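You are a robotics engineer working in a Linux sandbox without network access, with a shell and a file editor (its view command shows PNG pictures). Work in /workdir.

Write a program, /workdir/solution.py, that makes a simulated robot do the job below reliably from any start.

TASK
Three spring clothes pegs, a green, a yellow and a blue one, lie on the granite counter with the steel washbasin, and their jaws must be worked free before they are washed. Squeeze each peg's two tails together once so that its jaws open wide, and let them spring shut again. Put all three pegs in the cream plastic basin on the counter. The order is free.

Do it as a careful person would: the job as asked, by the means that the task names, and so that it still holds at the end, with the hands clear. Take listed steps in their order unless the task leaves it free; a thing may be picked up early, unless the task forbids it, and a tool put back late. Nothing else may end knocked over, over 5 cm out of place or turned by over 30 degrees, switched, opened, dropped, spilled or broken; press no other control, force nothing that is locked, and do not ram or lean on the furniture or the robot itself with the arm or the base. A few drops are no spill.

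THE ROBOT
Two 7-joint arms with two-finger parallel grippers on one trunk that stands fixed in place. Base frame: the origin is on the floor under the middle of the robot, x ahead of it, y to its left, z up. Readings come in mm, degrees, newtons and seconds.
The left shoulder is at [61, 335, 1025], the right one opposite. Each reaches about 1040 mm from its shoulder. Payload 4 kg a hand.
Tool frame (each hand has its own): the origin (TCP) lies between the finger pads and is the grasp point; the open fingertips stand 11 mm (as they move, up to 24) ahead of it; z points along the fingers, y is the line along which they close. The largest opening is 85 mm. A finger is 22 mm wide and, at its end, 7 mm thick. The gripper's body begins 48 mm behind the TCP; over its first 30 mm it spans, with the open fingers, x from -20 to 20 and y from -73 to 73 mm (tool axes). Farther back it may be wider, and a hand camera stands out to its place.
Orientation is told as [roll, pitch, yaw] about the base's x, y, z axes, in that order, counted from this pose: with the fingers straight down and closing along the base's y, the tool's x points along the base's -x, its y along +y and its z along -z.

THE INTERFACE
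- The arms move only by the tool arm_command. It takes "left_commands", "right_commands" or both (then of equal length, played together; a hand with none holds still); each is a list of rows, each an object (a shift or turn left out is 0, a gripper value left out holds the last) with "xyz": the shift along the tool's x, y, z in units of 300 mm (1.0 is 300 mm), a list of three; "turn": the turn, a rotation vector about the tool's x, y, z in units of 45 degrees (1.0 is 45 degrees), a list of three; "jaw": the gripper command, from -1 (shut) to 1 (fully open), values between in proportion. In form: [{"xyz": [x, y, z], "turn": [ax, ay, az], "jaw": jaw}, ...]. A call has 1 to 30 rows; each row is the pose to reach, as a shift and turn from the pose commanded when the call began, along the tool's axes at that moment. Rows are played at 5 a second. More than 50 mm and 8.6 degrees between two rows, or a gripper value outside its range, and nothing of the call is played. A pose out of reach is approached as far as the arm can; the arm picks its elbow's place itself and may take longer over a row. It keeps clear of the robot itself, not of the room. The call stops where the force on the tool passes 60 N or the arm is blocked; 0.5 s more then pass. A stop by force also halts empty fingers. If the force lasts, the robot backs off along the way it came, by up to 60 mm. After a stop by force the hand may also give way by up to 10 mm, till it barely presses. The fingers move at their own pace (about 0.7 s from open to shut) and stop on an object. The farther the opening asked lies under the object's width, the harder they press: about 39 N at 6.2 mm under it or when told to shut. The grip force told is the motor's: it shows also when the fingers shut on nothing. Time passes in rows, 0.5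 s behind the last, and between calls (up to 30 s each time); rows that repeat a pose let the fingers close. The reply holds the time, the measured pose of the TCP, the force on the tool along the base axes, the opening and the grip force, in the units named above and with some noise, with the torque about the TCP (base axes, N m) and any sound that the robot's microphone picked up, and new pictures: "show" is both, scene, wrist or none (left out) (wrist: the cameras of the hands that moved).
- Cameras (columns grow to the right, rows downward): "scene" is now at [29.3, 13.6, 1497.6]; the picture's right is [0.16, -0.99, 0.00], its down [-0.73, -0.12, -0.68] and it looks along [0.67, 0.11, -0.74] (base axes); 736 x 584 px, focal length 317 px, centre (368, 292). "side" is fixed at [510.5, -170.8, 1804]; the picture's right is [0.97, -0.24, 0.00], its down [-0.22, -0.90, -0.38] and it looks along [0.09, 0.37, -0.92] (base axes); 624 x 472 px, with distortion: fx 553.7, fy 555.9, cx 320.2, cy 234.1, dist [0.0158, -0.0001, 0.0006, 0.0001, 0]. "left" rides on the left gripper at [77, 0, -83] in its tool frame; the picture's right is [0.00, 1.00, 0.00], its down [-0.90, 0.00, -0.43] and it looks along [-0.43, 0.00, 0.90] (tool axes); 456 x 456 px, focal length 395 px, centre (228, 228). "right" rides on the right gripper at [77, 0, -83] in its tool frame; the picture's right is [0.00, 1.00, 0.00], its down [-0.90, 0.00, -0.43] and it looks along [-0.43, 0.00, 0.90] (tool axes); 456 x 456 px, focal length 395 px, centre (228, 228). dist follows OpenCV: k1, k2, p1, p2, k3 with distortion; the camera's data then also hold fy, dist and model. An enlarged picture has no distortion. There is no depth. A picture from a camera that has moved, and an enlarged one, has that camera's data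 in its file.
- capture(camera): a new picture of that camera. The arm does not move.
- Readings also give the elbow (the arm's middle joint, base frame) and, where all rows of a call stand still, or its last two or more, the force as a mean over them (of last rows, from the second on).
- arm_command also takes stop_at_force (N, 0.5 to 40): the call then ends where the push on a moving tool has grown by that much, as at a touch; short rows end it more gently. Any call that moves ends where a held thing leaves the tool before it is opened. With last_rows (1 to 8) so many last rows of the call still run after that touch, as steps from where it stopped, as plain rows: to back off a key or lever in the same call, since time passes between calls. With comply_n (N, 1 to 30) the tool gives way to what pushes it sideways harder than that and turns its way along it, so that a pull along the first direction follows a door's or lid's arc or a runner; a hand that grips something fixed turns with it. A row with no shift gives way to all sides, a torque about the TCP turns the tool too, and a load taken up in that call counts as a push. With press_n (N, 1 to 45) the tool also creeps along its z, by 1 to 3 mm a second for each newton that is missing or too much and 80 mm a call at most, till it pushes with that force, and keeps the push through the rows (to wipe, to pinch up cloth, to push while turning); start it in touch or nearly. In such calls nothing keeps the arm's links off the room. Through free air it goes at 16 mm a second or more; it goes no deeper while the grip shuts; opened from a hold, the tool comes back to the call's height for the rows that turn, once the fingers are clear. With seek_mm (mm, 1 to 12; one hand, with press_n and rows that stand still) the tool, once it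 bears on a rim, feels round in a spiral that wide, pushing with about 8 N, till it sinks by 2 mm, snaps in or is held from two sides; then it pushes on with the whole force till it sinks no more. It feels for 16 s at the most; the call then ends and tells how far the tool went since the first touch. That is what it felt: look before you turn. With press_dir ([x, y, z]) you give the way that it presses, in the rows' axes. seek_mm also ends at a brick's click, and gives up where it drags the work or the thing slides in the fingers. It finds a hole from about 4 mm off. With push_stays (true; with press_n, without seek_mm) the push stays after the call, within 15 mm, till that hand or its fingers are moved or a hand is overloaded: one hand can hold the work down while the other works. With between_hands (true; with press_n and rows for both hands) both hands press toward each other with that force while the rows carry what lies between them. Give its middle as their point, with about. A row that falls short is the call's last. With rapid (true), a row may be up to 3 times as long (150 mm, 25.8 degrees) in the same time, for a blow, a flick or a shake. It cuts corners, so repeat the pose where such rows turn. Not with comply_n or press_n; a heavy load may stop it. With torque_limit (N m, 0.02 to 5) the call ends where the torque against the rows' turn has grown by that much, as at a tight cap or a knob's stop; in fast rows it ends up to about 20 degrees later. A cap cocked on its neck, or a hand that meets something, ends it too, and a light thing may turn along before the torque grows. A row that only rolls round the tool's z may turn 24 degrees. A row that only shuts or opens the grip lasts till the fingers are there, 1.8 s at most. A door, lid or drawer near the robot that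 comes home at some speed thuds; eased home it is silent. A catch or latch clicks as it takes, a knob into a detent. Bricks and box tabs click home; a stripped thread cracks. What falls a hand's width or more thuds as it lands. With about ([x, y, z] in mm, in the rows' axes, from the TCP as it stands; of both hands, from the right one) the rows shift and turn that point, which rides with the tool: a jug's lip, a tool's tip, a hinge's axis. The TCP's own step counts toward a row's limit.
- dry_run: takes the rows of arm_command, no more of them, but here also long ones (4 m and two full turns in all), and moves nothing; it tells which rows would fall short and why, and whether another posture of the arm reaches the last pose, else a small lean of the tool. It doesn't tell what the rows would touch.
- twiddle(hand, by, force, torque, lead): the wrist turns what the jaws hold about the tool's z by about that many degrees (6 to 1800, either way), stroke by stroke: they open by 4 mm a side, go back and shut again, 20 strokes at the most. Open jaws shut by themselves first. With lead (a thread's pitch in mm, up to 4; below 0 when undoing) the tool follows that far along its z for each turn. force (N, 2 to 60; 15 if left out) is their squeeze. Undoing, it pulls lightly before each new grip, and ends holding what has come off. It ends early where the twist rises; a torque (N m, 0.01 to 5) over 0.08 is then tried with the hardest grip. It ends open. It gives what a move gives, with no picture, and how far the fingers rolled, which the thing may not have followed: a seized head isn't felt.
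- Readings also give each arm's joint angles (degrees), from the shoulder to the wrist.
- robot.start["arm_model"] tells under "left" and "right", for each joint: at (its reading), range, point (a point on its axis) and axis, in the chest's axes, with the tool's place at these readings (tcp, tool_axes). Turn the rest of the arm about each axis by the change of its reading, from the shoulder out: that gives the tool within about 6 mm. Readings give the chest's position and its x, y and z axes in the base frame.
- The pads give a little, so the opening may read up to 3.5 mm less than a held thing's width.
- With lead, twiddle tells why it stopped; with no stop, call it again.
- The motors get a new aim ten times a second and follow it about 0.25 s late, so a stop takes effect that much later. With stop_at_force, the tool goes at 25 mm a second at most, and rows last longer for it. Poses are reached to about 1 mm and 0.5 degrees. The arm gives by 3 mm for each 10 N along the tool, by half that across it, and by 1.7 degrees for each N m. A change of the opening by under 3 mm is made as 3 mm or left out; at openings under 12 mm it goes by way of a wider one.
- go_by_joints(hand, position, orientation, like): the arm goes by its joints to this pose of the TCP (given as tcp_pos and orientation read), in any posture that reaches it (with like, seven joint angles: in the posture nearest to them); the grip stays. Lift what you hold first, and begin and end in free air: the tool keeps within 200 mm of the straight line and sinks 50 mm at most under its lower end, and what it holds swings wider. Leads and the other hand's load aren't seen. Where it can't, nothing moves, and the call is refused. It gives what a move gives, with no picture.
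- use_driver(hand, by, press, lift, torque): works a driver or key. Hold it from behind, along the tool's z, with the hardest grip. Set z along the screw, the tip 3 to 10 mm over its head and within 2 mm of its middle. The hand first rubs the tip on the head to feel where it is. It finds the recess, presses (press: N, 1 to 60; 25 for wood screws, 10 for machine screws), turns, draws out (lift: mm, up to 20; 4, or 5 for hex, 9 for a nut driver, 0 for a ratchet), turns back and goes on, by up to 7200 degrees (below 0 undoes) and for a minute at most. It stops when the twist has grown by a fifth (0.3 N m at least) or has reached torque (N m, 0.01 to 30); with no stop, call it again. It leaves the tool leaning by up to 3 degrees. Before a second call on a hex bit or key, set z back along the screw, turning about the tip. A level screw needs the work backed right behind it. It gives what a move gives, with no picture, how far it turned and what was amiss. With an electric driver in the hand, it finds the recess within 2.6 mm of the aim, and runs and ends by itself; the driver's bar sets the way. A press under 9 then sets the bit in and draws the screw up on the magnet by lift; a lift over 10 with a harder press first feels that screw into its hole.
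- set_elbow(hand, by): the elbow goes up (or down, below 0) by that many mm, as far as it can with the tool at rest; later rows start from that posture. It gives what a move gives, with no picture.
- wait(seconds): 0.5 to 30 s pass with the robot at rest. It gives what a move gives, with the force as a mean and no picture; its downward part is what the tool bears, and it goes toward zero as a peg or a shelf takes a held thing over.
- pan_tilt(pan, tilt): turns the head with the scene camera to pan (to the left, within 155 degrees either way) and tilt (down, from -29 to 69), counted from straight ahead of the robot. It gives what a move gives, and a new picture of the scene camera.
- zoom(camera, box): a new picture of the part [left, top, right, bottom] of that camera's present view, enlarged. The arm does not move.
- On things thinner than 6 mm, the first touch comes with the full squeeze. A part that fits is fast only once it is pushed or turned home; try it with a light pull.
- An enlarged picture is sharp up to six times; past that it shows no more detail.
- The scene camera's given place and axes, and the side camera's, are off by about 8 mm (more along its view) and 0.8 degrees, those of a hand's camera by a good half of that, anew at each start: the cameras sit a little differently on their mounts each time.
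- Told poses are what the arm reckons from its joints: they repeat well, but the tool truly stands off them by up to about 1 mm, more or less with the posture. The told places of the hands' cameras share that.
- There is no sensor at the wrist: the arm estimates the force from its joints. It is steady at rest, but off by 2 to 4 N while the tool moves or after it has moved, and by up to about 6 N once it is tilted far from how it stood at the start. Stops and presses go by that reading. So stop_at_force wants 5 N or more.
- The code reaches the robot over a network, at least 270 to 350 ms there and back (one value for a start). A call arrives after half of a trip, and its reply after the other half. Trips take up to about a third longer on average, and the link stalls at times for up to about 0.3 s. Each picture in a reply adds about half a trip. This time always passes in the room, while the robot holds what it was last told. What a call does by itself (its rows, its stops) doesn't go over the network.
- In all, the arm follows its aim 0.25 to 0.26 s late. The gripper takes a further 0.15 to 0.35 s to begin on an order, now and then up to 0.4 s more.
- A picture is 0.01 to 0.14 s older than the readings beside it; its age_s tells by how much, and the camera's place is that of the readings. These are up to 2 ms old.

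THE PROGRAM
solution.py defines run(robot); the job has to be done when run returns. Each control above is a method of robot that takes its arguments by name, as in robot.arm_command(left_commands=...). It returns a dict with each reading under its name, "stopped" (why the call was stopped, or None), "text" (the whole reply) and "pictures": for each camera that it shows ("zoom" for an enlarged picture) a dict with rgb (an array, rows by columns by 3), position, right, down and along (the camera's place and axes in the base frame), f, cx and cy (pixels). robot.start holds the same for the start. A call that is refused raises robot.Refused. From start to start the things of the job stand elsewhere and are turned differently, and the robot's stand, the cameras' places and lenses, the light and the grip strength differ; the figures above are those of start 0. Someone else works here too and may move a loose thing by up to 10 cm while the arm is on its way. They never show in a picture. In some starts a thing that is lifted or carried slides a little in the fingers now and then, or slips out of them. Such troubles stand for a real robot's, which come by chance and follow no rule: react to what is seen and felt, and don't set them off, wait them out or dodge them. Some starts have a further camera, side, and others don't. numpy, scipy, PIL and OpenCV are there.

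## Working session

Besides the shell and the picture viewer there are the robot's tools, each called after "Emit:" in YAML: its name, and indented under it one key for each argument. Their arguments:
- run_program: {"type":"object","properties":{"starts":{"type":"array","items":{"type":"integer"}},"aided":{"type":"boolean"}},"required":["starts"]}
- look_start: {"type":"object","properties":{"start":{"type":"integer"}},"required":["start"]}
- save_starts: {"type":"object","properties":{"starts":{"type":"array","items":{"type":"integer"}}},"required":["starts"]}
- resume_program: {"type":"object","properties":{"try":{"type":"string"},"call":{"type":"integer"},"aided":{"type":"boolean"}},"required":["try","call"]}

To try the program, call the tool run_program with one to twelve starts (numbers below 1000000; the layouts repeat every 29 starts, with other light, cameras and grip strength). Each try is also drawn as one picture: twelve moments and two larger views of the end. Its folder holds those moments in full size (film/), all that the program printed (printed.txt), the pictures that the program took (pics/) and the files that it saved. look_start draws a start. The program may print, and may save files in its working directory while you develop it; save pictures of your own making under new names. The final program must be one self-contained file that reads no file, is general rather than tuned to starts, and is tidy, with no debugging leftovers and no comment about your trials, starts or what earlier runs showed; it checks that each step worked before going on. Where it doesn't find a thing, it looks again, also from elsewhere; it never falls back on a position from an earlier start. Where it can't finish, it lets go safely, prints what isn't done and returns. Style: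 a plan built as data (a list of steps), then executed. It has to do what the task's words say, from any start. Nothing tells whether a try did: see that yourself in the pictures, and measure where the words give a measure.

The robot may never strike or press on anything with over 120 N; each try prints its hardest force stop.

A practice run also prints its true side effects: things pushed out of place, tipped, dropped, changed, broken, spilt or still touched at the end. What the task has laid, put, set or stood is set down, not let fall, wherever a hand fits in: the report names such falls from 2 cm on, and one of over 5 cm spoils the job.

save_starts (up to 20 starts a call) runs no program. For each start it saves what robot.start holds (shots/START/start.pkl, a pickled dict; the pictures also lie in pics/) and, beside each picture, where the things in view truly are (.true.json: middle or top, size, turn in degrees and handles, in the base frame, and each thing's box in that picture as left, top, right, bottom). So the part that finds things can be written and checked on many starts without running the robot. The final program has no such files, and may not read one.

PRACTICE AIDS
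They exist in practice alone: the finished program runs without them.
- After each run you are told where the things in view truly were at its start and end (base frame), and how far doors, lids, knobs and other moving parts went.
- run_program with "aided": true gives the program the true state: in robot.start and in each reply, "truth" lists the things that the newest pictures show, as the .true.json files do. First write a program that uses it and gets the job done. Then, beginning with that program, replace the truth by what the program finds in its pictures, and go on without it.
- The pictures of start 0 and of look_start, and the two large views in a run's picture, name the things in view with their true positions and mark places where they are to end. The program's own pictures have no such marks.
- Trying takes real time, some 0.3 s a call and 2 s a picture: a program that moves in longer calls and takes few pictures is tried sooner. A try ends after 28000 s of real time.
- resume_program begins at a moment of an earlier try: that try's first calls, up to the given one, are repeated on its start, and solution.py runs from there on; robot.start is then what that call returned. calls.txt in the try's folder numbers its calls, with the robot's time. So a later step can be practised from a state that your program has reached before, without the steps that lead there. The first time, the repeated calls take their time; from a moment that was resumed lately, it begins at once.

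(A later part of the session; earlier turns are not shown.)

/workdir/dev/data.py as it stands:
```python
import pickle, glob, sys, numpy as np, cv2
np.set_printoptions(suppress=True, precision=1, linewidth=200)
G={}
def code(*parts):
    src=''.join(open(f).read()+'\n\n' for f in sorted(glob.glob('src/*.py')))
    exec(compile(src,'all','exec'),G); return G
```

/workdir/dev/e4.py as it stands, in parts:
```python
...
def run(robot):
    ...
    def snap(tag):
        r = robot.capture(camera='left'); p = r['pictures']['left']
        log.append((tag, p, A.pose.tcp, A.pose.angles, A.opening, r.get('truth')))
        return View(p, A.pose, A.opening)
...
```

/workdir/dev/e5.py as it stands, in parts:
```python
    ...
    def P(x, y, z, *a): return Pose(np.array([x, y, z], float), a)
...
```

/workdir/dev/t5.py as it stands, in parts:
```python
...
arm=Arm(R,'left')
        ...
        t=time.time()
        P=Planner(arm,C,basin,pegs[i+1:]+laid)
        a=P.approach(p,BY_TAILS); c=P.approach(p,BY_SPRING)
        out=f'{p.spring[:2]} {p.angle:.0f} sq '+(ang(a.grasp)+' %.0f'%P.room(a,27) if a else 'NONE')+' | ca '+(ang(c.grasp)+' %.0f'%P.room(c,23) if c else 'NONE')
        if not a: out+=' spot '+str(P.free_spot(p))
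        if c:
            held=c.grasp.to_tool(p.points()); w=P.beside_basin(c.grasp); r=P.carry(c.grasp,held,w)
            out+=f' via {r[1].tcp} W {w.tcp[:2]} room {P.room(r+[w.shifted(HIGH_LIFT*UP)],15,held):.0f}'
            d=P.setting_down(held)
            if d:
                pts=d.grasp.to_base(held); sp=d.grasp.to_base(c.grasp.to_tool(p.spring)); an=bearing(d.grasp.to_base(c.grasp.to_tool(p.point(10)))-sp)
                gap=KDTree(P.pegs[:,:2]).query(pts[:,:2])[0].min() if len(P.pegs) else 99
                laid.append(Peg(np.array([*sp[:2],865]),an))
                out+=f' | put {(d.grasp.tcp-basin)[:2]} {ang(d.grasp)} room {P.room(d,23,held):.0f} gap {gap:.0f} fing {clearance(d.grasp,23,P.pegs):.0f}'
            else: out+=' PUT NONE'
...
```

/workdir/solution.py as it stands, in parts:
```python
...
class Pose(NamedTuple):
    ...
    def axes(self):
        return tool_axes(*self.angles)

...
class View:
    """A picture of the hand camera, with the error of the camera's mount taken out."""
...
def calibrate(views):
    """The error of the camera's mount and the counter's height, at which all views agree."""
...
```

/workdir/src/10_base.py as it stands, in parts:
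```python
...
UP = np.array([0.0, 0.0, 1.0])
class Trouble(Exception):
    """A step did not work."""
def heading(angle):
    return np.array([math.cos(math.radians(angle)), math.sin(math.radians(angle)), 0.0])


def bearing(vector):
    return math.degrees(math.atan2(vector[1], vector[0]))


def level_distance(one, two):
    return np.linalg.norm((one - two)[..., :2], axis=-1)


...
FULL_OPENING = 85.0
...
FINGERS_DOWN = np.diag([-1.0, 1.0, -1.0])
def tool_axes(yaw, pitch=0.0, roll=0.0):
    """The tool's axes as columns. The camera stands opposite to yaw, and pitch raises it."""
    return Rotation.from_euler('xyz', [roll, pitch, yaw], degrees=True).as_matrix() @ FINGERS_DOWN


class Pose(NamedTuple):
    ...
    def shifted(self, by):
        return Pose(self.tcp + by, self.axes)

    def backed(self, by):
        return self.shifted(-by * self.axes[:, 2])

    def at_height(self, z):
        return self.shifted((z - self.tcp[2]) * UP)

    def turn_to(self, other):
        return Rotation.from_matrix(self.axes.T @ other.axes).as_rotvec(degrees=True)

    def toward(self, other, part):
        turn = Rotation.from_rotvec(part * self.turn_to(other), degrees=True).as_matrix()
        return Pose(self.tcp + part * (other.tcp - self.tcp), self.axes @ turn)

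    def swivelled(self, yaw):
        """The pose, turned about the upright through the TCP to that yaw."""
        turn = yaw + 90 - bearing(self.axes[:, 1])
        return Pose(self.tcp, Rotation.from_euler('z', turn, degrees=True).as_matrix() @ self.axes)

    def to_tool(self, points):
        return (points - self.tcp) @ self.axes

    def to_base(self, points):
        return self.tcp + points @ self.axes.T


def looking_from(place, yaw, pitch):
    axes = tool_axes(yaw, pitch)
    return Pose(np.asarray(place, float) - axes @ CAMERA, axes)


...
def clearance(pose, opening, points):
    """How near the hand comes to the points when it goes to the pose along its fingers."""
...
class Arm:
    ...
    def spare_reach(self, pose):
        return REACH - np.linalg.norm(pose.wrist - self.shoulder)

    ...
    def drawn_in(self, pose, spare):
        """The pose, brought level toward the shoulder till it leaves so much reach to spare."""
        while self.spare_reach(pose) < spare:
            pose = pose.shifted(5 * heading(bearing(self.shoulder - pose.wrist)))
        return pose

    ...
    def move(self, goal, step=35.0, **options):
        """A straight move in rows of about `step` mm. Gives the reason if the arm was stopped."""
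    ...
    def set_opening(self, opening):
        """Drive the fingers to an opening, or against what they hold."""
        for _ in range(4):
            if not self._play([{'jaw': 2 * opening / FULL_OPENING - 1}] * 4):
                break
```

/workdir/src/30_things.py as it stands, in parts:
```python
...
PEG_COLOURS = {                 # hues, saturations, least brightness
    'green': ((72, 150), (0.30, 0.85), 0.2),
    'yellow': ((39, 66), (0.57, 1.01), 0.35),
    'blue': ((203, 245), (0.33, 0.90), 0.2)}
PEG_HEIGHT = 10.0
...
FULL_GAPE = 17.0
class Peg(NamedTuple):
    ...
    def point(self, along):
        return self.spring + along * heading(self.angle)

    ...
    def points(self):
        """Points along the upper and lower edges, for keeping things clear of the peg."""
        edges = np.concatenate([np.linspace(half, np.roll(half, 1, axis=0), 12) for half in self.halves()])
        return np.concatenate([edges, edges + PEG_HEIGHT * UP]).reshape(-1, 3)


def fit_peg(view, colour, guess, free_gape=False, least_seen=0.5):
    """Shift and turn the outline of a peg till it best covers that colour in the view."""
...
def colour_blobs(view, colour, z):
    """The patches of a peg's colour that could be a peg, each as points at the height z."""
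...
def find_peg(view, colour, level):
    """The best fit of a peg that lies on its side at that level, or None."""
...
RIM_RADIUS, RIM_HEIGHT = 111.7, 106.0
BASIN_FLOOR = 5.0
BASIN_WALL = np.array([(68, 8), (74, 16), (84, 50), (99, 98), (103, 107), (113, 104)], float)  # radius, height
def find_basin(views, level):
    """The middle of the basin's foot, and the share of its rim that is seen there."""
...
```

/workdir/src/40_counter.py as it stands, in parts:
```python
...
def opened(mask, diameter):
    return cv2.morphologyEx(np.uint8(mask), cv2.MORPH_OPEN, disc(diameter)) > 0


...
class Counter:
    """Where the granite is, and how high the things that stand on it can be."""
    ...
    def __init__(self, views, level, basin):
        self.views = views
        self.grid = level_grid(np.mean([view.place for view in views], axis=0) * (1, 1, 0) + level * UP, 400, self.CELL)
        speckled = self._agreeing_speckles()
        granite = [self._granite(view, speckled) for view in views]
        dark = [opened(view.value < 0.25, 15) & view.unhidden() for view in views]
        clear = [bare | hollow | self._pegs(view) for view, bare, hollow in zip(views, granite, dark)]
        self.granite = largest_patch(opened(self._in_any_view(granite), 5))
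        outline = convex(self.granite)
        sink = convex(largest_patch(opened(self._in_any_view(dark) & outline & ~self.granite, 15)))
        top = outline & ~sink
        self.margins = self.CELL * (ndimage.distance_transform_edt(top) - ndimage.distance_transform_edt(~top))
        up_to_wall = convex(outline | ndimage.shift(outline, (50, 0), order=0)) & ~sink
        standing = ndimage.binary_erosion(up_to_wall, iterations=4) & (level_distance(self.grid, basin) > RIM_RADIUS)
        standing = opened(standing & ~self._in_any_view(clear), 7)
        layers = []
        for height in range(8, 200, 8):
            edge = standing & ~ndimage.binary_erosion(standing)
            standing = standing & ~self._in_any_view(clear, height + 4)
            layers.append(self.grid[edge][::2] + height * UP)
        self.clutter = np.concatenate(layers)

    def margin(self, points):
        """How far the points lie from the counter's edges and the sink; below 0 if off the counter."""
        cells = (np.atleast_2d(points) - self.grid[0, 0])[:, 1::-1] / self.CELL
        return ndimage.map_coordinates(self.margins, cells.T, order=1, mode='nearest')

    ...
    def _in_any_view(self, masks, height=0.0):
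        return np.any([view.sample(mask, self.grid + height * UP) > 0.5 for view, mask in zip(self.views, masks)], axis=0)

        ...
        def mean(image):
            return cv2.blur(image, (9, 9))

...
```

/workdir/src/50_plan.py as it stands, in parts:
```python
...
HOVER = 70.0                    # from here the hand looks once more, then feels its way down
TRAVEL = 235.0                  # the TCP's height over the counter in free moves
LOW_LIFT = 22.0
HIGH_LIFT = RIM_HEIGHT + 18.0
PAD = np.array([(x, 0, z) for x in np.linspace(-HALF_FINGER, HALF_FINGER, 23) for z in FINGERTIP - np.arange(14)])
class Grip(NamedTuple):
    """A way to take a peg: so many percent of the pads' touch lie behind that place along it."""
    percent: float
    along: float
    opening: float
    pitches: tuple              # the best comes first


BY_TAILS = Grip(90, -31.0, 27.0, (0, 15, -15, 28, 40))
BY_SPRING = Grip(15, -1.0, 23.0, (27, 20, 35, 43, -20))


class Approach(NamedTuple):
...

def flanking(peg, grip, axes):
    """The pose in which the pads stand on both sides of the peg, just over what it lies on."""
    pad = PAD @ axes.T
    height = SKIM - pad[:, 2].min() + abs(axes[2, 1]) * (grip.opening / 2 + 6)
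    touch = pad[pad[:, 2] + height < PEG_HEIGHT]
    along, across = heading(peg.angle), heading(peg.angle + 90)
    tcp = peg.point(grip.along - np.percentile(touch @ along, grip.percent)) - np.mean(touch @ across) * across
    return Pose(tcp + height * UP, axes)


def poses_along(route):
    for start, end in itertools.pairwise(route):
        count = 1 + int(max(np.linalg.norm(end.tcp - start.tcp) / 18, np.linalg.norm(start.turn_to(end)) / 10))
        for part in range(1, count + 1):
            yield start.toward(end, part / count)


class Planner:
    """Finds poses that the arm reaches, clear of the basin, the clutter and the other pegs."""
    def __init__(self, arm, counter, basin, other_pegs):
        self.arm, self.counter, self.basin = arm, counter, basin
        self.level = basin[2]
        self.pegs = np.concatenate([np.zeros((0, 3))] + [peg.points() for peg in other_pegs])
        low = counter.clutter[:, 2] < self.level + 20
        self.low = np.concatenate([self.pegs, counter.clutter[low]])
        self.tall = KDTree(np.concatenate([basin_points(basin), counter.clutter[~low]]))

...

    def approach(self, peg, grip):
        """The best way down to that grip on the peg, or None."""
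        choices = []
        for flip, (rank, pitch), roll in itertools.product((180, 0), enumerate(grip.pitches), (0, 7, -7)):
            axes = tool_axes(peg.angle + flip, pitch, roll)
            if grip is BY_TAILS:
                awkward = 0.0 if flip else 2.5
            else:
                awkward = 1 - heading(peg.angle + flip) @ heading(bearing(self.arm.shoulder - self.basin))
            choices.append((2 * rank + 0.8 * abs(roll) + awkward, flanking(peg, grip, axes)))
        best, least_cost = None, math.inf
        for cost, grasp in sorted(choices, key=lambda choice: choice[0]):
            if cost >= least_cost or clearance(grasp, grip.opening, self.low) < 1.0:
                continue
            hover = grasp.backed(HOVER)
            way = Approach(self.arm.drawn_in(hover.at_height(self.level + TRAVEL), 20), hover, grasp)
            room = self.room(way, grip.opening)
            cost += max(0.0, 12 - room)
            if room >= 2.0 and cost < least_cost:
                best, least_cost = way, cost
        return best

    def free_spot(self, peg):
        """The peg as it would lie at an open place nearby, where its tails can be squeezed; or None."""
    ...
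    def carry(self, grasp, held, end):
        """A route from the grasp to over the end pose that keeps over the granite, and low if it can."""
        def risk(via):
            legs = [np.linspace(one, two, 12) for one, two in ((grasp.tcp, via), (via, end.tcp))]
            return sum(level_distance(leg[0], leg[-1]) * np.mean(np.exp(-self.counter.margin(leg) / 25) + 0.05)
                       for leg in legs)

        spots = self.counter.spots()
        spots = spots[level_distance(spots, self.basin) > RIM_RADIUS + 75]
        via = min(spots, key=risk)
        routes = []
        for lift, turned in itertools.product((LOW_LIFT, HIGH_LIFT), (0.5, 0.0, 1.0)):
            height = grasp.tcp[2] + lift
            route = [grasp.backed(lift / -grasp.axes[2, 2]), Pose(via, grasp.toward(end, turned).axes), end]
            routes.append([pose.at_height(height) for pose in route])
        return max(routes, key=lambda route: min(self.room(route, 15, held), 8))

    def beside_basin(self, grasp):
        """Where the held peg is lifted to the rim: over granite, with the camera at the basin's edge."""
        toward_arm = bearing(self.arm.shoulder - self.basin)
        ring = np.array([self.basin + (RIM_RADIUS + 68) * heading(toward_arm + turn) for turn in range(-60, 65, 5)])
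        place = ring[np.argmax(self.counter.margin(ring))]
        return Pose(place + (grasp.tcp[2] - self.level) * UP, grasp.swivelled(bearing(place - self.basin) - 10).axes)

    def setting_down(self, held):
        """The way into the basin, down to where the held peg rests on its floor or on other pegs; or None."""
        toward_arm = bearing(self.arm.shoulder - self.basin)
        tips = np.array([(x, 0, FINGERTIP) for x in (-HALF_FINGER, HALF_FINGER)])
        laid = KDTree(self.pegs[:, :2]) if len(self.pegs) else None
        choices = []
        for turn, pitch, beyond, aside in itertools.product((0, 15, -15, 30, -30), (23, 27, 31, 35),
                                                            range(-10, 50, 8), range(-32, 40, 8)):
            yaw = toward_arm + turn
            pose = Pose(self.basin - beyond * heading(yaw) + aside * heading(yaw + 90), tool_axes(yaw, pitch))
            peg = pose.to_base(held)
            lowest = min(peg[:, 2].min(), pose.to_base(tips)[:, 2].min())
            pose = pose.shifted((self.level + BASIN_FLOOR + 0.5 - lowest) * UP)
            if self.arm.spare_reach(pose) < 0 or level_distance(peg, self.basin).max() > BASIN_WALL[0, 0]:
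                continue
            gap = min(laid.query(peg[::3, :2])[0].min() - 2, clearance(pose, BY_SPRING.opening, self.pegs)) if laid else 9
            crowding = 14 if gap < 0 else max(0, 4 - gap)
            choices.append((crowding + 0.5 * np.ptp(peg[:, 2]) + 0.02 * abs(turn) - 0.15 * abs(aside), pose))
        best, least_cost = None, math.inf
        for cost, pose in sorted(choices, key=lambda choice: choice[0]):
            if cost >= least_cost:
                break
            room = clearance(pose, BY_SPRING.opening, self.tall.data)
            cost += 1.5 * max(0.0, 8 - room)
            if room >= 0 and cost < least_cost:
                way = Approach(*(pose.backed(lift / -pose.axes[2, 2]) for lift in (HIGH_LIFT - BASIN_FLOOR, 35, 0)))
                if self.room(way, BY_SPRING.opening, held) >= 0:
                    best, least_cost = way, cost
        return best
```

```bash
cd /workdir; python - <<'E'
p='src/50_plan.py'; s=open(p).read()
s=s.replace('''    """A way to take a peg: so many percent of the pads' touch lie behind that place along it."""
    percent: float
    along: float
    opening: float
    pitches: tuple              # the best comes first


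BY_TAILS = Grip(90, -31.0, 27.0, (0, 15, -15, 28, 40))
BY_SPRING = Grip(15, -1.0, 23.0, (27, 20, 35, 43, -20))
''','''    """A way to take a peg. Of its places and pitches, the first is the best."""
    opening: float
    percent: float              # so much of the pads' touch lies on the tail side of the place
    places: tuple               # counted along the peg from its spring
    pitches: tuple


BY_TAILS = Grip(27.0, 90, (-31.0,), (0, 15, -15, 28, 40))
BY_SPRING = Grip(23.0, 15, (-1.0, 7.0, 14.0), (27, 20, 35, 43, 50))
''')
s=s.replace("def flanking(peg, grip, axes):","def flanking(peg, grip, place, axes):")
s=s.replace("peg.point(grip.along - np","peg.point(place - np")
s=s.replace('''        for flip, (rank, pitch), roll in itertools.product((180, 0), enumerate(grip.pitches), (0, 7, -7)):
            axes''','''        for flip, pitch, roll, place in itertools.product((180, 0), grip.pitches, (0, 7, -7), grip.places):
            axes''')
s=s.replace('''            choices.append((2 * rank + 0.8 * abs(roll) + awkward, flanking(peg, grip, axes)))''','''            cost = 2 * grip.pitches.index(pitch) + 3 * grip.places.index(place) + 0.8 * abs(roll) + awkward
            choices.append((cost, flanking(peg, grip, place, axes)))''')
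i=s.index("    def setting_down")
s=s[:i]+'''    def into_basin(self, held, slot):
        """The way down to where the held peg lies on the basin's floor, about `slot` mm beside its middle."""
        yaw = bearing(self.arm.shoulder - self.basin)
        lowest_parts = np.concatenate([held, PAD])
        choices = []
        for pitch, beyond, aside in itertools.product(range(21, 40, 3), range(-10, 45, 4), (slot, slot / 2, 0)):
            pose = Pose(self.basin - beyond * heading(yaw) + aside * heading(yaw + 90), tool_axes(yaw, pitch))
            pose = pose.shifted((self.level + BASIN_FLOOR + 0.5 - pose.to_base(lowest_parts)[:, 2].min()) * UP)
            peg = pose.to_base(held)
            if self.arm.spare_reach(pose) >= 0 and level_distance(peg, self.basin).max() < BASIN_WALL[0, 0] + 4:
                room = clearance(pose, BY_SPRING.opening, self.tall.data)
                choices.append((0.4 * np.ptp(peg[:, 2]) + 0.7 * abs(aside - slot) + max(0, 10 - room), pose))
        for _, pose in sorted(choices, key=lambda choice: choice[0])[:10]:
            way = Approach(*(pose.backed(lift / -pose.axes[2, 2]) for lift in (HIGH_LIFT - BASIN_FLOOR, 40, 0)))
            if self.room(way, BY_SPRING.opening, held) >= 0:
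                return way
        return None
'''
s=s.replace("LOW_LIFT = 22.0","LOW_LIFT = 25.0")
open(p,'w').write(s)
p='src/40_counter.py'; s=open(p).read()
s=s.replace("standing = standing & ~self._in_any_view(clear, height + 4)","standing = opened(standing & ~self._in_any_view(clear, height + 4), 11)")
open(p,'w').write(s)
p='dev/t5.py'; s=open(p).read()
s=s.replace("P.setting_down(held)","P.into_basin(held,(-17,17,0)[i])").replace("pegs[i+1:]+laid","pegs[i+1:]")
i=s.index("                pts=d.grasp"); j=s.index("                out+=f' | put")
s=s[:i]+s[j:]
s=s.replace(" gap {gap:.0f} fing {clearance(d.grasp,23,P.pegs):.0f}","").replace("f' via {r[1].tcp} W {w.tcp[:2]} room","f' via {r[1].tcp.round()} room").replace("str(P.free_spot(p))","str(P.free_spot(p).spring[:2])")
open(p,'w').write(s)
E
python dev/t5.py 0 2 4 8 10 13 14 18 19
```

```text
-- 0 [815.  12. 860.]
[509.   4.] 137 sq (y137 p0 r0) 60 | ca (y137 p27 r0) 54 via [563.  23. 913.] room 13 | put [12.5  3.9] (y157 p24 r0) room 4 0.2s
[521. 184.] 40 sq (y-140 p0 r0) 54 | ca (y-140 p27 r0) 54 via [ 575.   35. 1012.] room 35 | put [ 17.2 -25.9] (y157 p27 r0) room 2 0.2s
[501. 306.] -167 sq (y13 p-15 r0) 42 | ca (y-167 p27 r0) 91 via [ 575.   47. 1012.] room 22 | put [12.9 -5.5] (y157 p27 r0) room 1 0.2s
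-- 2 [815.  62. 860.]
[613. 112.] -69 sq NONE | ca (y111 p27 r0) 15 spot [587.1  37.5] via [ 611.   85. 1012.] room 35 | put [30.2  7.1] (y160 p24 r0) room 3 0.2s
[505. 177.] 105 sq (y-75 p0 r0) 20 | ca (y105 p27 r0) 48 via [575.  97. 913.] room 4 | put [  6.5 -11.4] (y160 p24 r0) room 4 0.2s
[498. 369.] -69 sq (y111 p0 r0) 29 | ca (y-69 p27 r0) 46 via [ 563.  109. 1012.] room 22 | put [13.2 -4.8] (y160 p27 r0) room 1 0.2s
-- 4 [815.  12. 860.]
[585.   5.] 177 sq NONE | ca (y177 p27 r0) 31 spot [539.1 -12.5] via [611.  11. 913.] room 13 | put [12.5  3.9] (y157 p24 r0) room 4 0.2s
[587.  46.] 153 sq (y153 p15 r0) 32 | ca (y153 p27 r0) 3 via [599.  23. 913.] room 13 | put [  9.5 -13.3] (y157 p27 r0) room 0 0.2s
[537. 176.] 56 sq (y-124 p0 r0) 30 | ca (y-124 p27 r0) 35 via [ 563.   47. 1012.] room 35 | put [12.9 -5.5] (y157 p27 r0) room 10 0.2s
-- 8 [815.  12. 860.]
[610.  13.] 80 sq (y-100 p0 r0) 32 | ca (y80 p27 r0) 21 via [623.  11. 913.] room 13 | put [12.5  3.9] (y157 p24 r0) room 4 0.2s
[534.  30.] 157 sq (y157 p0 r0) 23 | ca (y157 p27 r0) 34 via [575.  35. 913.] room 13 | put [  9.5 -13.3] (y157 p27 r0) room 0 0.2s
[528. 117.] 92 sq (y-88 p0 r0) 13 | ca (y92 p27 r0) 22 via [ 575.   35. 1012.] room 22 | put [12.9 -5.5] (y157 p27 r0) room 1 0.2s
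-- 10 [815.  62. 860.]
[609.  27.] 24 sq (y-156 p0 r0) 37 | ca (y-156 p27 r0) 63 via [623.  49. 913.] room 29 | put [30.2  7.1] (y160 p24 r0) room 3 0.2s
[517.  83.] -83 sq (y97 p0 r0) 21 | ca (y97 p27 r0) 25 via [563.  85. 913.] room 21 | put [ 18.7 -24.8] (y160 p24 r0) room 3 0.2s
[525. 178.] -104 sq (y76 p0 r0) 50 | ca (y76 p27 r0) 27 via [575.  85. 913.] room 2 | put [13.2 -4.8] (y160 p27 r0) room 11 0.2s
-- 13 [765.  12. 860.]
[621.  29.] -92 sq (y88 p40 r0) 8 | ca (y88 p50 r-7) 7 via [573.  11. 912.] room -inf | put [34.4  2.9] (y155 p33 r0) room 2 0.5s
[484.  83.] 95 sq (y-85 p0 r0) 23 | ca (y95 p27 r0) 10 via [ 525.   35. 1012.] room 22 | put [  5.5 -11.9] (y155 p24 r0) room 4 0.2s
[460. 224.] 24 sq (y-156 p0 r0) inf | ca (y-156 p27 r0) inf via [ 525.   35. 1012.] room 35 | put [12.7 -5.8] (y155 p27 r0) room 11 0.3s
-- 14 [765.  62. 860.]
[622.  37.] 64 sq (y-116 p15 r0) 25 | ca (y-116 p35 r0) 12 via [573.  61. 913.] room 27 | put [34.1  5. ] (y159 p27 r0) room 1 0.3s
[513. 215.] 41 sq (y-139 p0 r0) 21 | ca (y-139 p27 r0) 24 via [ 501.  121. 1012.] room 35 | put [ 18.1 -25.3] (y159 p24 r0) room 3 0.2s
[450. 141.] -92 sq (y88 p0 r0) 34 | ca (y88 p27 r0) 29 via [ 489.  121. 1012.] room 35 | put [13.1 -5.1] (y159 p27 r0) room 10 0.2s
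-- 18 [765.  62. 860.]
[556. 117.] -91 sq NONE | ca (y89 p27 r0) 14 spot [489.1 217.5] via [ 561.   85. 1012.] room 48 | put [37.8  3.5] (y159 p27 r0) room 5 0.3s
[532.  18.] 157 sq (y157 p0 r0) 15 | ca (y157 p27 r0) 51 via [549.  49. 913.] room 13 | put [  6.9 -20.9] (y159 p21 r0) room 0 0.2s
[481.  75.] -170 sq (y10 p0 r0) 17 | ca (y-170 p27 r0) 45 via [513.  73. 913.] room 13 | put [13.1 -5.1] (y159 p27 r0) room 1 0.2s
-- 19 [815.  62. 860.]
[607.  95.] 165 sq (y165 p15 r0) 26 | ca (y165 p27 r0) 14 via [611.  73. 913.] room 13 | put [12.3  4.6] (y160 p24 r0) room 4 0.2s
[527.  12.] -38 sq (y142 p0 r0) 72 | ca (y142 p27 r0) 66 via [551.  61. 913.] room 29 | put [ 18.7 -24.8] (y160 p24 r0) room 3 0.2s
[521. 339.] 8 sq (y-172 p0 r0) 65 | ca (y-172 p27 r0) 71 via [ 551.  121. 1012.] room 35 | put [13.2 -4.8] (y160 p27 r0) room 11 0.2s
```

```bash
cd /workdir; python - <<'E'
p='src/10_base.py'; s=open(p).read()
i=s.index("    def swivelled"); j=s.index("    def to_tool")
s=s[:i]+s[j:]
open(p,'w').write(s)
p='src/50_plan.py'; s=open(p).read()
s=s.replace("LOW_LIFT = 25.0","LOW_LIFT = 35.0").replace("< self.level + 20\n","< self.level + 28\n")
s=s.replace('''def poses_along(route):''','''def lowest_at(pose, held, z):
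    """The pose, raised or lowered till the lowest part of the pads and what they hold is at z."""
    return pose.shifted((z - pose.to_base(np.concatenate([held, PAD]))[:, 2].min()) * UP)


def poses_along(route):''')
s=s.replace('''            height = grasp.tcp[2] + lift
            route = [grasp.backed(lift / -grasp.axes[2, 2]), Pose(via, grasp.toward(end, turned).axes), end]
            routes.append([pose.at_height(height) for pose in route])
''','''            route = [grasp.backed(lift / -grasp.axes[2, 2]), Pose(via, grasp.toward(end, turned).axes), end]
            routes.append([lowest_at(pose, held, self.level + lift) for pose in route])
''')
s=s.replace("def beside_basin(self, grasp):","def beside_basin(self):")
s=s.replace("return Pose(place + (grasp.tcp[2] - self.level) * UP, grasp.swivelled(bearing(place - self.basin) - 10).axes)","return Pose(place, tool_axes(bearing(place - self.basin) - 10, BY_SPRING.pitches[0]))")
s=s.replace("        lowest_parts = np.concatenate([held, PAD])\n","")
s=s.replace("pose = pose.shifted((self.level + BASIN_FLOOR + 0.5 - pose.to_base(lowest_parts)[:, 2].min()) * UP)","pose = lowest_at(pose, held, self.level + BASIN_FLOOR + 1)")
s=s.replace("        self.pegs = np.concatenate([np.zeros((0, 3))] + [peg.points() for peg in other_pegs])\n","")
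s=s.replace("np.concatenate([self.pegs, counter.clutter[low]])","np.concatenate([counter.clutter[low], *(peg.points() for peg in other_pegs)])")
open(p,'w').write(s)
p='dev/t5.py'; s=open(p).read()
s=s.replace("P.beside_basin(c.grasp)","P.beside_basin()").replace("w.shifted(HIGH_LIFT*UP)","lowest_at(w,held,860+HIGH_LIFT)")
open(p,'w').write(s)
E
python dev/t5.py 0 2 13 18 | cut -c1-170
cat > src/60_job.py <<'E'


# ---------------------------------------------------------------- the job

RIGHT_HAND_REST = np.array([280.0, -230.0, 1200.0])
SURVEY = [looking_from(*view) for view in (         # the camera's place, the hand's yaw and pitch
    ((560, 340, 1260), 185, 25), ((540, 240, 1260), 240, 25), ((580, 120, 1160), 170, 0),
    ((570, 90, 1260), 180, 25), ((550, 20, 1260), 100, 25), ((720, 50, 1240), 160, 35))]
SEARCH = [looking_from(*view) for view in (
    ((720, 230, 1270), 172, 30), ((740, -20, 1280), 150, 38), ((470, 180, 1260), 130, 20))]
SLOTS = (-15.0, 15.0, 0.0)      # where the pegs are laid, beside the basin's middle
TOUCH = 7.0                     # the force at which the hand stops on its way down
SQUEEZED_WIDTHS = (4.5, 9.8)    # across the tails when they are together
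HELD_WIDTHS = (6.0, 19.0)
LEAST_MATCH = 0.68
ROUNDS = 9


class Job:
    """The steps, and what is known of the room."""

    def __init__(self, robot):
        self.robot, self.arm = robot, Arm(robot, 'left')
        self.mount = self.level = self.basin = self.counter = None
        self.lying, self.in_basin, self.squeezed = {}, set(), set()
        self.failures = dict.fromkeys(PEG_COLOURS, 0)

    # ---- seeing

    def look(self):
        picture = self.robot.capture(camera='left')['pictures']['left']
        return View(picture, self.arm.pose, self.arm.opening, np.zeros(6) if self.mount is None else self.mount)

    def look_from(self, pose):
        self.swing(pose)
        return self.look()

    def survey(self):
        """Find the counter, the basin and the pegs; look from more places if something is missing."""
        self.arm.set_opening(FULL_OPENING)
        views = [self.look_from(pose) for pose in SURVEY]
        if self.mount is None:
            self.mount, self.level = calibrate(views)
        for pose in [None, *SEARCH]:
            if pose:
                views.append(self.look_from(pose))
            self.basin, share = max((find_basin([view], self.level) for view in views[len(SURVEY) - 1:]),
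                                    key=lambda found: found[1])
            if share < 0.35:
                continue
            self.counter = Counter(views, self.level, self.basin)
            self.in_basin = {colour for colour in PEG_COLOURS
                             if any(lies_in_basin(view, colour, self.basin) for view in views)}
            found = {colour: locate_peg(views, colour, self.counter) for colour in PEG_COLOURS.keys() - self.in_basin}
            self.lying = {colour: peg for colour, peg in found.items() if peg}
            if len(self.lying) == len(found):
                return
        if share < 0.35:
            raise Trouble('the cream basin is not in sight')

    def planner(self, *gone):
        return Planner(self.arm, self.counter, self.basin,
                       [peg for colour, peg in self.lying.items() if colour not in gone])

    def see_peg(self, colour, view):
        """Look for the peg where it was, and else anywhere in the view."""
        peg = fit_peg(view, colour, self.lying[colour])
        if peg.match < LEAST_MATCH + 0.1:
            peg = max(filter(None, [peg, find_peg(view, colour, self.level)]), key=lambda fit: fit.match)
        if peg.match < LEAST_MATCH:
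            raise Trouble(f'the {colour} peg is not where it was')
        self.lying[colour] = peg
        return peg

    # ---- moving

    def swing(self, pose):
        try:
            stopped = self.arm.swing(pose)
        except self.robot.Refused:
            stopped = self.arm.move(pose)
        if stopped:
            raise Trouble(f'the arm was stopped: {stopped}')

    def go(self, *route):
        for pose in route:
            stopped = self.arm.move(pose)
            if stopped:
                raise Trouble(f'the arm was stopped: {stopped}')

    def feel_down(self, pose):
        """Go gently to the pose. Gives how far short of it the hand has met something."""
        self.arm.move(pose, step=3.0, stop_at_force=TOUCH)
        return np.linalg.norm(pose.tcp - self.arm.pose.tcp)

    def rise(self):
        """Back the hand out along its fingers, then go up to where it can move freely."""
        pose = self.arm.pose
        near_basin = level_distance(pose.tcp, self.basin) < RIM_RADIUS + 20
        below = self.level + (RIM_HEIGHT + 50 if near_basin else HOVER) - pose.tcp[2]
        if below > 0:
            self.go(pose.backed(below / -pose.axes[2, 2]))
        if self.arm.pose.tcp[2] < self.level + TRAVEL - 5:
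            self.go(self.arm.drawn_in(self.arm.pose.at_height(self.level + TRAVEL), 20))

    def reach(self, colour, grip):
        """Bring the open pads to both sides of the peg, looking again on the way down."""
        for _ in range(5):
            way = self.planner(colour).approach(self.lying[colour], grip)
            if way is None:
                raise Trouble(f'there is no room for the hand at the {colour} peg')
            if (np.linalg.norm(self.arm.pose.tcp - way.hover.tcp) < 8
                    and np.linalg.norm(self.arm.pose.turn_to(way.hover)) < 8):
                break
            if not self.planner(colour).is_clear([self.arm.pose, way.hover], grip.opening):
                self.rise()
                self.swing(way.above)
            if abs(self.arm.opening - grip.opening) > 1.5:
                self.arm.set_opening(grip.opening)
            self.go(way.hover)
            self.see_peg(colour, self.look())
        else:
            raise Trouble(f'the {colour} peg does not stay in its place')
        self.go(way.hover)
        if self.feel_down(way.grasp) > 3.5:
            raise Trouble(f'the fingers meet something at the {colour} peg')
        expected = self.lying[colour]
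        if level_distance(self.see_peg(colour, self.look()).spring, expected.spring) > 4:
            raise Trouble(f'the {colour} peg is not between the fingers')

    def pick_up(self, colour):
        """Take the peg at its spring. Gives its outline in the tool's axes."""
        self.reach(colour, BY_SPRING)
        self.arm.set_opening(0)
        self.check_hold(colour)
        return self.arm.pose.to_tool(self.lying[colour].points())

    def check_hold(self, colour):
        if not HELD_WIDTHS[0] < self.arm.opening < HELD_WIDTHS[1]:
            raise Trouble(f'the {colour} peg is not in the fingers')

    def carry(self, colour, *route):
        for pose in route:
            self.go(pose)
            self.check_hold(colour)

    # ---- the steps

    def park_right_hand(self):
        right = Arm(self.robot, 'right')
        if right.move(Pose(RIGHT_HAND_REST, right.pose.axes)):
            raise Trouble('the right hand cannot make way')

    def make_room(self, colour):
        """Lay the peg at an open place, where the fingers can get at its tails."""
        held = self.pick_up(colour)
        planner, peg, grasp = self.planner(colour), self.lying[colour], self.arm.pose
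        there = planner.free_spot(peg) or peg
        end = grasp.shifted(there.spring - peg.spring)
        self.carry(colour, *planner.carry(grasp, held, end))
        self.feel_down(end)
        self.arm.set_opening(BY_SPRING.opening)
        self.lying[colour] = there
        self.go(self.arm.pose.backed(HOVER))
        self.see_peg(colour, self.look())

    def squeeze(self, colour):
        self.reach(colour, BY_TAILS)
        self.arm.set_opening(0)
        width = self.arm.opening
        self.arm.set_opening(BY_TAILS.opening)
        if not SQUEEZED_WIDTHS[0] < width < SQUEEZED_WIDTHS[1]:
            raise Trouble(f'the tails of the {colour} peg did not come together')
        self.squeezed.add(colour)
        self.go(self.arm.pose.backed(HOVER))
        view = self.look()
        if fit_peg(view, colour, self.see_peg(colour, view), free_gape=True).gape > FULL_GAPE / 2:
            raise Trouble(f'the {colour} peg has not sprung shut')

    def put_in_basin(self, colour):
        held = self.pick_up(colour)
        planner = self.planner(colour)
        beside = planner.beside_basin()
        self.carry(colour, *planner.carry(self.arm.pose, held, beside), lowest_at(beside, held, self.level + HIGH_LIFT))
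        basin, share = find_basin([self.look()], self.level)
        if share < 0.15 or level_distance(basin, self.basin) > 6:
            print('basin?', basin, share)
        way = self.planner(colour).into_basin(held, SLOTS[len(self.in_basin)])
        if way is None:
            raise Trouble('the hand does not fit into the basin')
        self.carry(colour, way.above, way.hover)
        self.feel_down(way.grasp)
        self.arm.set_opening(BY_SPRING.opening)
        del self.lying[colour]
        self.go(way.above)
        if not lies_in_basin(self.look(), colour, self.basin):
            raise Trouble(f'the {colour} peg is not to be seen in the basin')
        self.in_basin.add(colour)

    def check_basin(self):
        self.rise()
        view = self.look_from(SURVEY[-1])
        self.in_basin = {colour for colour in PEG_COLOURS if lies_in_basin(view, colour, self.basin)}

    def let_go(self):
        if self.arm.opening < BY_SPRING.opening - 2:
            self.arm.set_opening(BY_SPRING.opening)
        if self.basin is not None:
            self.rise()

    # ---- the plan

    def plan(self):
        """The steps that are left. Pegs with room around them come first, then those near the basin."""
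        steps, gone = [], []

        def cramped(colour):
            return colour not in self.squeezed and not self.planner(colour, *gone).approach(self.lying[colour], BY_TAILS)

        while len(gone) < len(self.lying):
            colour = min(self.lying.keys() - gone, key=lambda colour: (
                self.failures[colour], cramped(colour), level_distance(self.lying[colour].spring, self.basin)))
            if cramped(colour):
                steps.append(Step(self.make_room, colour))
            if colour not in self.squeezed:
                steps.append(Step(self.squeeze, colour))
            steps.append(Step(self.put_in_basin, colour))
            gone.append(colour)
        return steps + [Step(self.check_basin)]

    def undone(self):
        return ([f'the {colour} peg is not squeezed' for colour in PEG_COLOURS if colour not in self.squeezed]
                + [f'the {colour} peg is not in the basin' for colour in PEG_COLOURS if colour not in self.in_basin])

    def execute(self, steps):
        """Do the steps in turn. At the first that fails, let go and give False."""
        for step in steps:
            try:
                step.action(*filter(None, [step.colour]))
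            except Trouble as trouble:
                print(f'{step.action.__name__}: {trouble}')
                if step.colour:
                    self.failures[step.colour] += 1
                self.let_go()
                return False
        return True


class Step(NamedTuple):
    action: object
    colour: str = ''


def run(robot):
    job = Job(robot)
    job.execute([Step(job.park_right_hand)])
    for _ in range(ROUNDS):
        if job.execute([Step(job.survey)]):
            job.execute(job.plan())
        if not job.undone():
            break
    print('Not done: ' + '; '.join(job.undone()) if job.undone() else 'All three pegs are squeezed and in the basin.')
E
python - <<'E'
p='/workdir/src/50_plan.py'; s=open(p).read()
s=s.replace('''    def approach(self''','''    def is_clear(self, route, opening):
        """Whether the route is short and free enough to be taken in a straight move."""
        near = level_distance(route[0].tcp, route[-1].tcp) < 90 and np.linalg.norm(route[0].turn_to(route[-1])) < 60
        return near and self.room(route, opening) > 5

    def approach(self''')
open(p,'w').write(s)
p='/workdir/src/40_counter.py'; s=open(p).read()
s+='''

def locate_peg(views, colour, counter):
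    """The peg of that colour on which two views agree, or None."""
    level = counter.grid[0, 0, 2]
    fits = [peg for view in views if (peg := find_peg(view, colour, level))
            and peg.match > 0.6 and counter.margin(peg.spring) > -15]
    agreed = [one for one, two in itertools.permutations(fits, 2) if level_distance(one.spring, two.spring) < 6]
    return max(agreed, key=lambda peg: peg.match, default=None)
'''
open(p,'w').write(s)
p='/workdir/src/30_things.py'; s=open(p).read()
s+='''

def lies_in_basin(view, colour, basin):
    """Whether the view shows a peg of that colour on the basin's floor."""
    z = basin[2] + BASIN_FLOOR + PEG_HEIGHT
    for blob in colour_blobs(view, colour, z):
        middle = blob.mean(axis=0)
        at_rim = middle + (view.place - middle) * (basin[2] + RIM_HEIGHT - z) / (view.place[2] - z)
        if level_distance(middle, basin) < BASIN_WALL[1, 0] and level_distance(at_rim, basin) < BASIN_WALL[3, 0]:
            return True
    return False
'''
open(p,'w').write(s)
E
cat > dev/debug.py <<'E'


# ======== development tracing (not part of the final program)
import pickle as _pk
_run = run
def run(robot):
    np.set_printoptions(suppress=True, precision=1, linewidth=200)
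    log = []; state = {}
    def ang(p):
        r, pi, y = Rotation.from_matrix(p.axes @ FINGERS_DOWN).as_euler('xyz', degrees=True); return '(y%d p%d r%d)' % (round(y), round(pi), round(r))
    read = Arm._read
    def _read(self, reply):
        s = read(self, reply); state['t'] = reply['time_s']
        if self.side == 'left':
            snd = [l for l in reply.get('text', '').split('\n') if 'sound' in l.lower()]
            print('   .%5.1f' % reply['time_s'], self.pose.tcp, ang(self.pose), 'w%.1f' % self.opening, 'F', np.array(reply['left_wrist_force']), 'el_y %.0f' % reply['left_elbow'][1], s or '', *snd)
            if reply.get('truth'):
                tr = reply['truth']; tr = tr['things'] if isinstance(tr, dict) else tr
        return s
    Arm._read = _read
    look = Job.look
    def _look(self):
        r = self.robot.capture(camera='left'); pic = r['pictures']['left']
        log.append((state.get('step'), {k: pic[k] for k in ('rgb', 'f', 'cx', 'cy', 'position', 'right', 'down', 'along')}, self.arm.pose.tcp, self.arm.pose.axes, self.arm.opening, r.get('truth')))
        print('   look', len(log) - 1)
        return View(pic, self.arm.pose, self.arm.opening, np.zeros(6) if self.mount is None else self.mount)
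    Job.look = _look
    def wrap(name, after=None):
        f = getattr(Job, name)
        def g(self, *a):
            if not after:
                state['step'] = (name, *a); print('>', name, *a)
            out = f(self, *a)
            if after: after(self, out, *a)
            return out
        g.__name__ = name
        setattr(Job, name, g)
    for n in ('survey', 'make_room', 'squeeze', 'put_in_basin', 'check_basin', 'let_go'): wrap(n)
    fmt = lambda p: '%s %.1f m%.2f' % (p.spring, p.angle, p.match)
    wrap('see_peg', lambda self, out, *a: print('   peg', fmt(out)))
    wrap('plan', lambda self, out: print('# level %.1f' % self.level, self.basin, {c: fmt(p) for c, p in self.lying.items()}, self.in_basin, [(s.action.__name__, s.colour) for s in out]))
    try:
        _run(robot)
    finally:
        _pk.dump(log, open('log.pkl', 'wb'))
E
cat > dev/build.sh <<'E'
#!/bin/sh
cd /workdir
if [ "$1" = final ]; then cat src/*.py > solution.py; else cat src/*.py dev/debug.py > solution.py; fi
python -c "import ast;ast.parse(open('solution.py').read())" && wc -l solution.py
E
chmod +x dev/build.sh; dev/build.sh
```

```text
-- 0 [815.  12. 860.]
[509.   4.] 137 sq (y137 p0 r0) inf | ca (y137 p27 r0) inf via [563.  23. 923.] room 13 | put [12.5  3.9] (y157 p24 r0) room 4 0.2s
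[521. 184.] 40 sq (y-140 p0 r0) inf | ca (y-140 p27 r0) inf via [575.  35. 923.] room 30 | put [ 17.2 -25.9] (y157 p27 r0) room 2 0.2s
[501. 306.] -167 sq (y13 p-15 r0) 42 | ca (y-167 p27 r0) 91 via [575.  47. 923.] room 13 | put [12.9 -5.5] (y157 p27 r0) room 1 0.2s
-- 2 [815.  62. 860.]
[613. 112.] -69 sq NONE | ca (y111 p27 r0) 54 spot [587.1  37.5] via [611.  85. 923.] room 29 | put [30.2  7.1] (y160 p24 r0) room 3 0.2s
[505. 177.] 105 sq (y-75 p0 r0) inf | ca (y105 p27 r0) inf via [575.  97. 923.] room 13 | put [  6.5 -11.4] (y160 p24 r0) room 4 0.2s
[498. 369.] -69 sq (y111 p0 r0) 29 | ca (y-69 p27 r0) 46 via [563. 109. 923.] room 13 | put [13.2 -4.8] (y160 p27 r0) room 1 0.2s
-- 13 [765.  12. 860.]
[621.  29.] -92 sq (y88 p40 r0) 8 | ca (y88 p50 r-7) 7 via [573.  11. 929.] room 24 | put [34.4  2.9] (y155 p27 r0) room 5 0.5s
[484.  83.] 95 sq (y-85 p0 r0) inf | ca (y95 p27 r0) inf via [525.  35. 923.] room 13 | put [  5.5 -11.9] (y155 p24 r0) room 4 0.2s
[460. 224.] 24 sq (y-156 p0 r0) inf | ca (y-156 p27 r0) inf via [525.  35. 923.] room 29 | put [12.7 -5.8] (y155 p27 r0) room 11 0.3s
-- 18 [765.  62. 860.]
[556. 117.] -91 sq NONE | ca (y89 p20 r0) 40 spot [489.1 217.5] via [561.  85. 926.] room 29 | put [30.4  6.4] (y159 p21 r0) room 3 0.3s
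[532.  18.] 157 sq (y157 p0 r0) 15 | ca (y157 p27 r0) inf via [549.  49. 923.] room 13 | put [  6.2 -11.5] (y159 p24 r0) room 5 0.2s
[481.  75.] -170 sq (y10 p0 r0) 71 | ca (y-170 p27 r0) inf via [513.  73. 923.] room 13 | put [13.1 -5.1] (y159 p27 r0) room 1 0.2s
1007 solution.py
```

Emit:
run_program:
  starts: [0]

```text
start 0: the program ran to its end; ended at 640 s after 269 calls; force stops 0; side effects: none; picture: runs/009_start0/film.png
truly, at the start (base frame, mm): clothes peg jaw middle [503.0, 311.0, 866.0], turned to -0.0 degrees (shut 0.0, open 17.0); clothes peg middle [506.0, 302.0, 866.0], turned -167.0 degrees; small basin middle [815.0, 12.0, 913.0], turned -90.0 degrees; clothes peg jaw middle [514.0, 5.0, 866.0], turned to -0.0 degrees (shut 0.0, open 17.0); clothes peg middle [509.0, -3.0, 866.0], turned 137.0 degrees; clothes peg jaw middle [522.0, 179.0, 866.0], turned to -0.0 degrees (shut 0.0, open 17.0); clothes peg middle [515.0, 186.0, 866.0], turned 40.0 degrees; body lotion pump middle [547.0, 456.0, 1030.0], slid to -0.0 (shut 0.0, open 13.0); hand wash pump middle [625.0, 459.0, 1000.0], slid to -0.0 (shut 0.0, open 13.0); body lotion bottle middle [550.0, 460.0, 933.0], turned -40.0 degrees; soap sliver middle [575.0, 87.0, 863.0], turned -60.0 degrees; nail brush middle [597.0, 384.0, 888.0], turned -28.0 degrees; hand wash bottle middle [625.0, 462.0, 918.0], turned -10.0 degrees
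truly, at the end (base frame, mm): clothes peg jaw middle [829.0, -6.0, 870.0], turned to -0.0 degrees (shut 0.0, open 17.0); clothes peg middle [827.0, -15.0, 870.0], turned 158.0 degrees; small basin middle [815.0, 12.0, 913.0], turned -90.0 degrees; clothes peg jaw middle [515.0, 6.0, 866.0], turned to -0.0 degrees (shut 0.0, open 17.0); clothes peg middle [509.0, -2.0, 866.0], turned 138.0 degrees; clothes peg jaw middle [841.0, 13.0, 870.0], turned to -0.0 degrees (shut 0.0, open 17.0); clothes peg middle [843.0, 22.0, 870.0], turned -22.0 degrees; soap sliver middle [575.0, 87.0, 863.0], turned -60.0 degrees; nail brush middle [597.0, 384.0, 888.0], turned -28.0 degrees; body lotion pump middle [547.0, 456.0, 1030.0], slid to -0.0 (shut 0.0, open 13.0)
truly, parts that move: clothes peg jaw turns from 0 (shut) to 17 (open) degrees: -0 at the start, -0 to -0 on the way, -0 at the end; clothes peg jaw turns from 0 (shut) to 17 (open) degrees: -0 at the start, -0 to -0 on the way, -0 at the end; clothes peg jaw turns from 0 (shut) to 17 (open) degrees: -0 at the start, -0 to -0 on the way, -0 at the end; body lotion pump slides from 0 (shut) to 13 (open) mm: -0 at the start, -0 to -0 on the way, -0 at the end; hand wash pump slides from 0 (shut) to 13 (open) mm: -0 at the start, -0 to -0 on the way, -0 at the end; washbasin tap turns from 0 (shut) to 120 (open) degrees: 0 at the start, 0 to 0 on the way, 0 at the end; clothes peg jaw turns from 0 (shut) to 17 (open) degrees: 17 at the start, 17 to 17 on the way, 17 at the end; clothes peg jaw turns from 0 (shut) to 17 (open) degrees: -0 at the start, -0 to -0 on the way, -0 at the end
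5 r0) w85.1 F [ 1.1 -0.6  2.4] el_y 289 
   look 77
   .563.7 [ 705.4   55.3 1127.6] (y160 p35 r0) w85.1 F [ 0.8 -0.4  2.1] el_y 251 
   look 78
# level 860.4 [814.1  12.7 860.4] {'yellow': '[510.1   3.7 860.4] 137.5 m0.89'} {'blue', 'green'} [('put_in_basin', 'yellow'), ('check_basin', '')]
> put_in_basin yellow
   .568.6 [ 479.4   32.  1095.8] (y137 p27 r0) w85.1 F [ 1.1 -0.6  1.9] el_y 298 
   .571.1 [ 479.8   32.  1095.5] (y138 p27 r0) w22.7 F [1.3 0.7 1.6] el_y 298 
   .573.5 [479.7  30.9 950.9] (y138 p27 r0) w22.7 F [0.7 0.1 3.3] el_y 268 
   look 79
   peg [509.8   4.7 860.4] 137.7 m0.89
   .575.8 [479.8  31.6 951.3] (y138 p27 r0) w22.7 F [0.5 2.  2.6] el_y 270 
   .582.0 [502.8  11.4 888.9] (y138 p27 r0) w22.7 F [ 0.6 -0.4  1.5] el_y 235 
   look 80
put_in_basin: the yellow peg is not where it was
> let_go
   .584.4 [487.4  25.7 930.2] (y138 p27 r0) w22.7 F [0.6 0.9 1.6] el_y 258 
   .586.8 [ 486.8   26.2 1095.8] (y138 p27 r0) w22.7 F [0.3 0.9 1. ] el_y 294 
> survey
   .589.4 [ 486.8   26.1 1095.3] (y138 p27 r0) w85.1 F [0.3 0.8 1. ] el_y 294 
   .591.9 [ 525.3  337.9 1152.4] (y-175 p25 r0) w85.1 F [-0.8 -0.7  1. ] el_y 334 
   look 81
   .597.5 [ 523.   210.  1152.2] (y-120 p25 r0) w85.1 F [0.6 1.3 0.3] el_y 257 
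   look 82
   .602.8 [ 503.7  134.1 1077. ] (y170 p0 r0) w85.1 F [0.8 0.  2. ] el_y 267 
   look 83
   .605.5 [ 535.2   89.8 1152.3] (y180 p25 r0) w85.1 F [-0.8 -0.7  1.9] el_y 272 
   look 84
   .612.0 [ 544.2   54.5 1152.4] (y100 p25 r0) w85.1 F [-0.1  1.4  2.3] el_y 289 
   look 85
   .616.9 [ 705.7   55.  1128. ] (y160 p35 r0) w85.1 F [0.9 0.1 2.5] el_y 248 
   look 86
# level 860.4 [814.1  12.8 860.4] {'yellow': '[509.7   3.8 860.4] 137.2 m0.90'} {'blue', 'green'} [('put_in_basin', 'yellow'), ('check_basin', '')]
> put_in_basin yellow
   .621.6 [ 479.    31.9 1095.6] (y137 p27 r0) w85.1 F [0.9 1.5 1.9] el_y 298 
   .624.2 [ 479.5   32.  1095.3] (y137 p27 r0) w22.7 F [1.6 1.2 1.6] el_y 298 
   .626.6 [478.9  31.8 950.9] (y138 p27 r0) w22.7 F [-0.3 -0.6  1. ] el_y 269 
   look 87
   peg [509.7   4.7 860.4] 137.6 m0.89
   .628.8 [479.7  31.5 951.7] (y138 p27 r0) w22.7 F [2.3 0.6 1.4] el_y 268 
   .635.0 [502.4  11.1 888.9] (y138 p27 r0) w22.7 F [1.5 0.8 0.8] el_y 235 
   look 88
put_in_basin: the yellow peg is not where it was
> let_go
   .637.4 [487.2  26.  930.1] (y138 p27 r0) w22.7 F [-0.8 -0.8  0.9] el_y 258 
   .639.8 [ 486.9   25.6 1095.1] (y138 p27 r0) w22.7 F [0.3 0.2 1.2] el_y 294 
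Not done: the yellow peg is not in the basin
```

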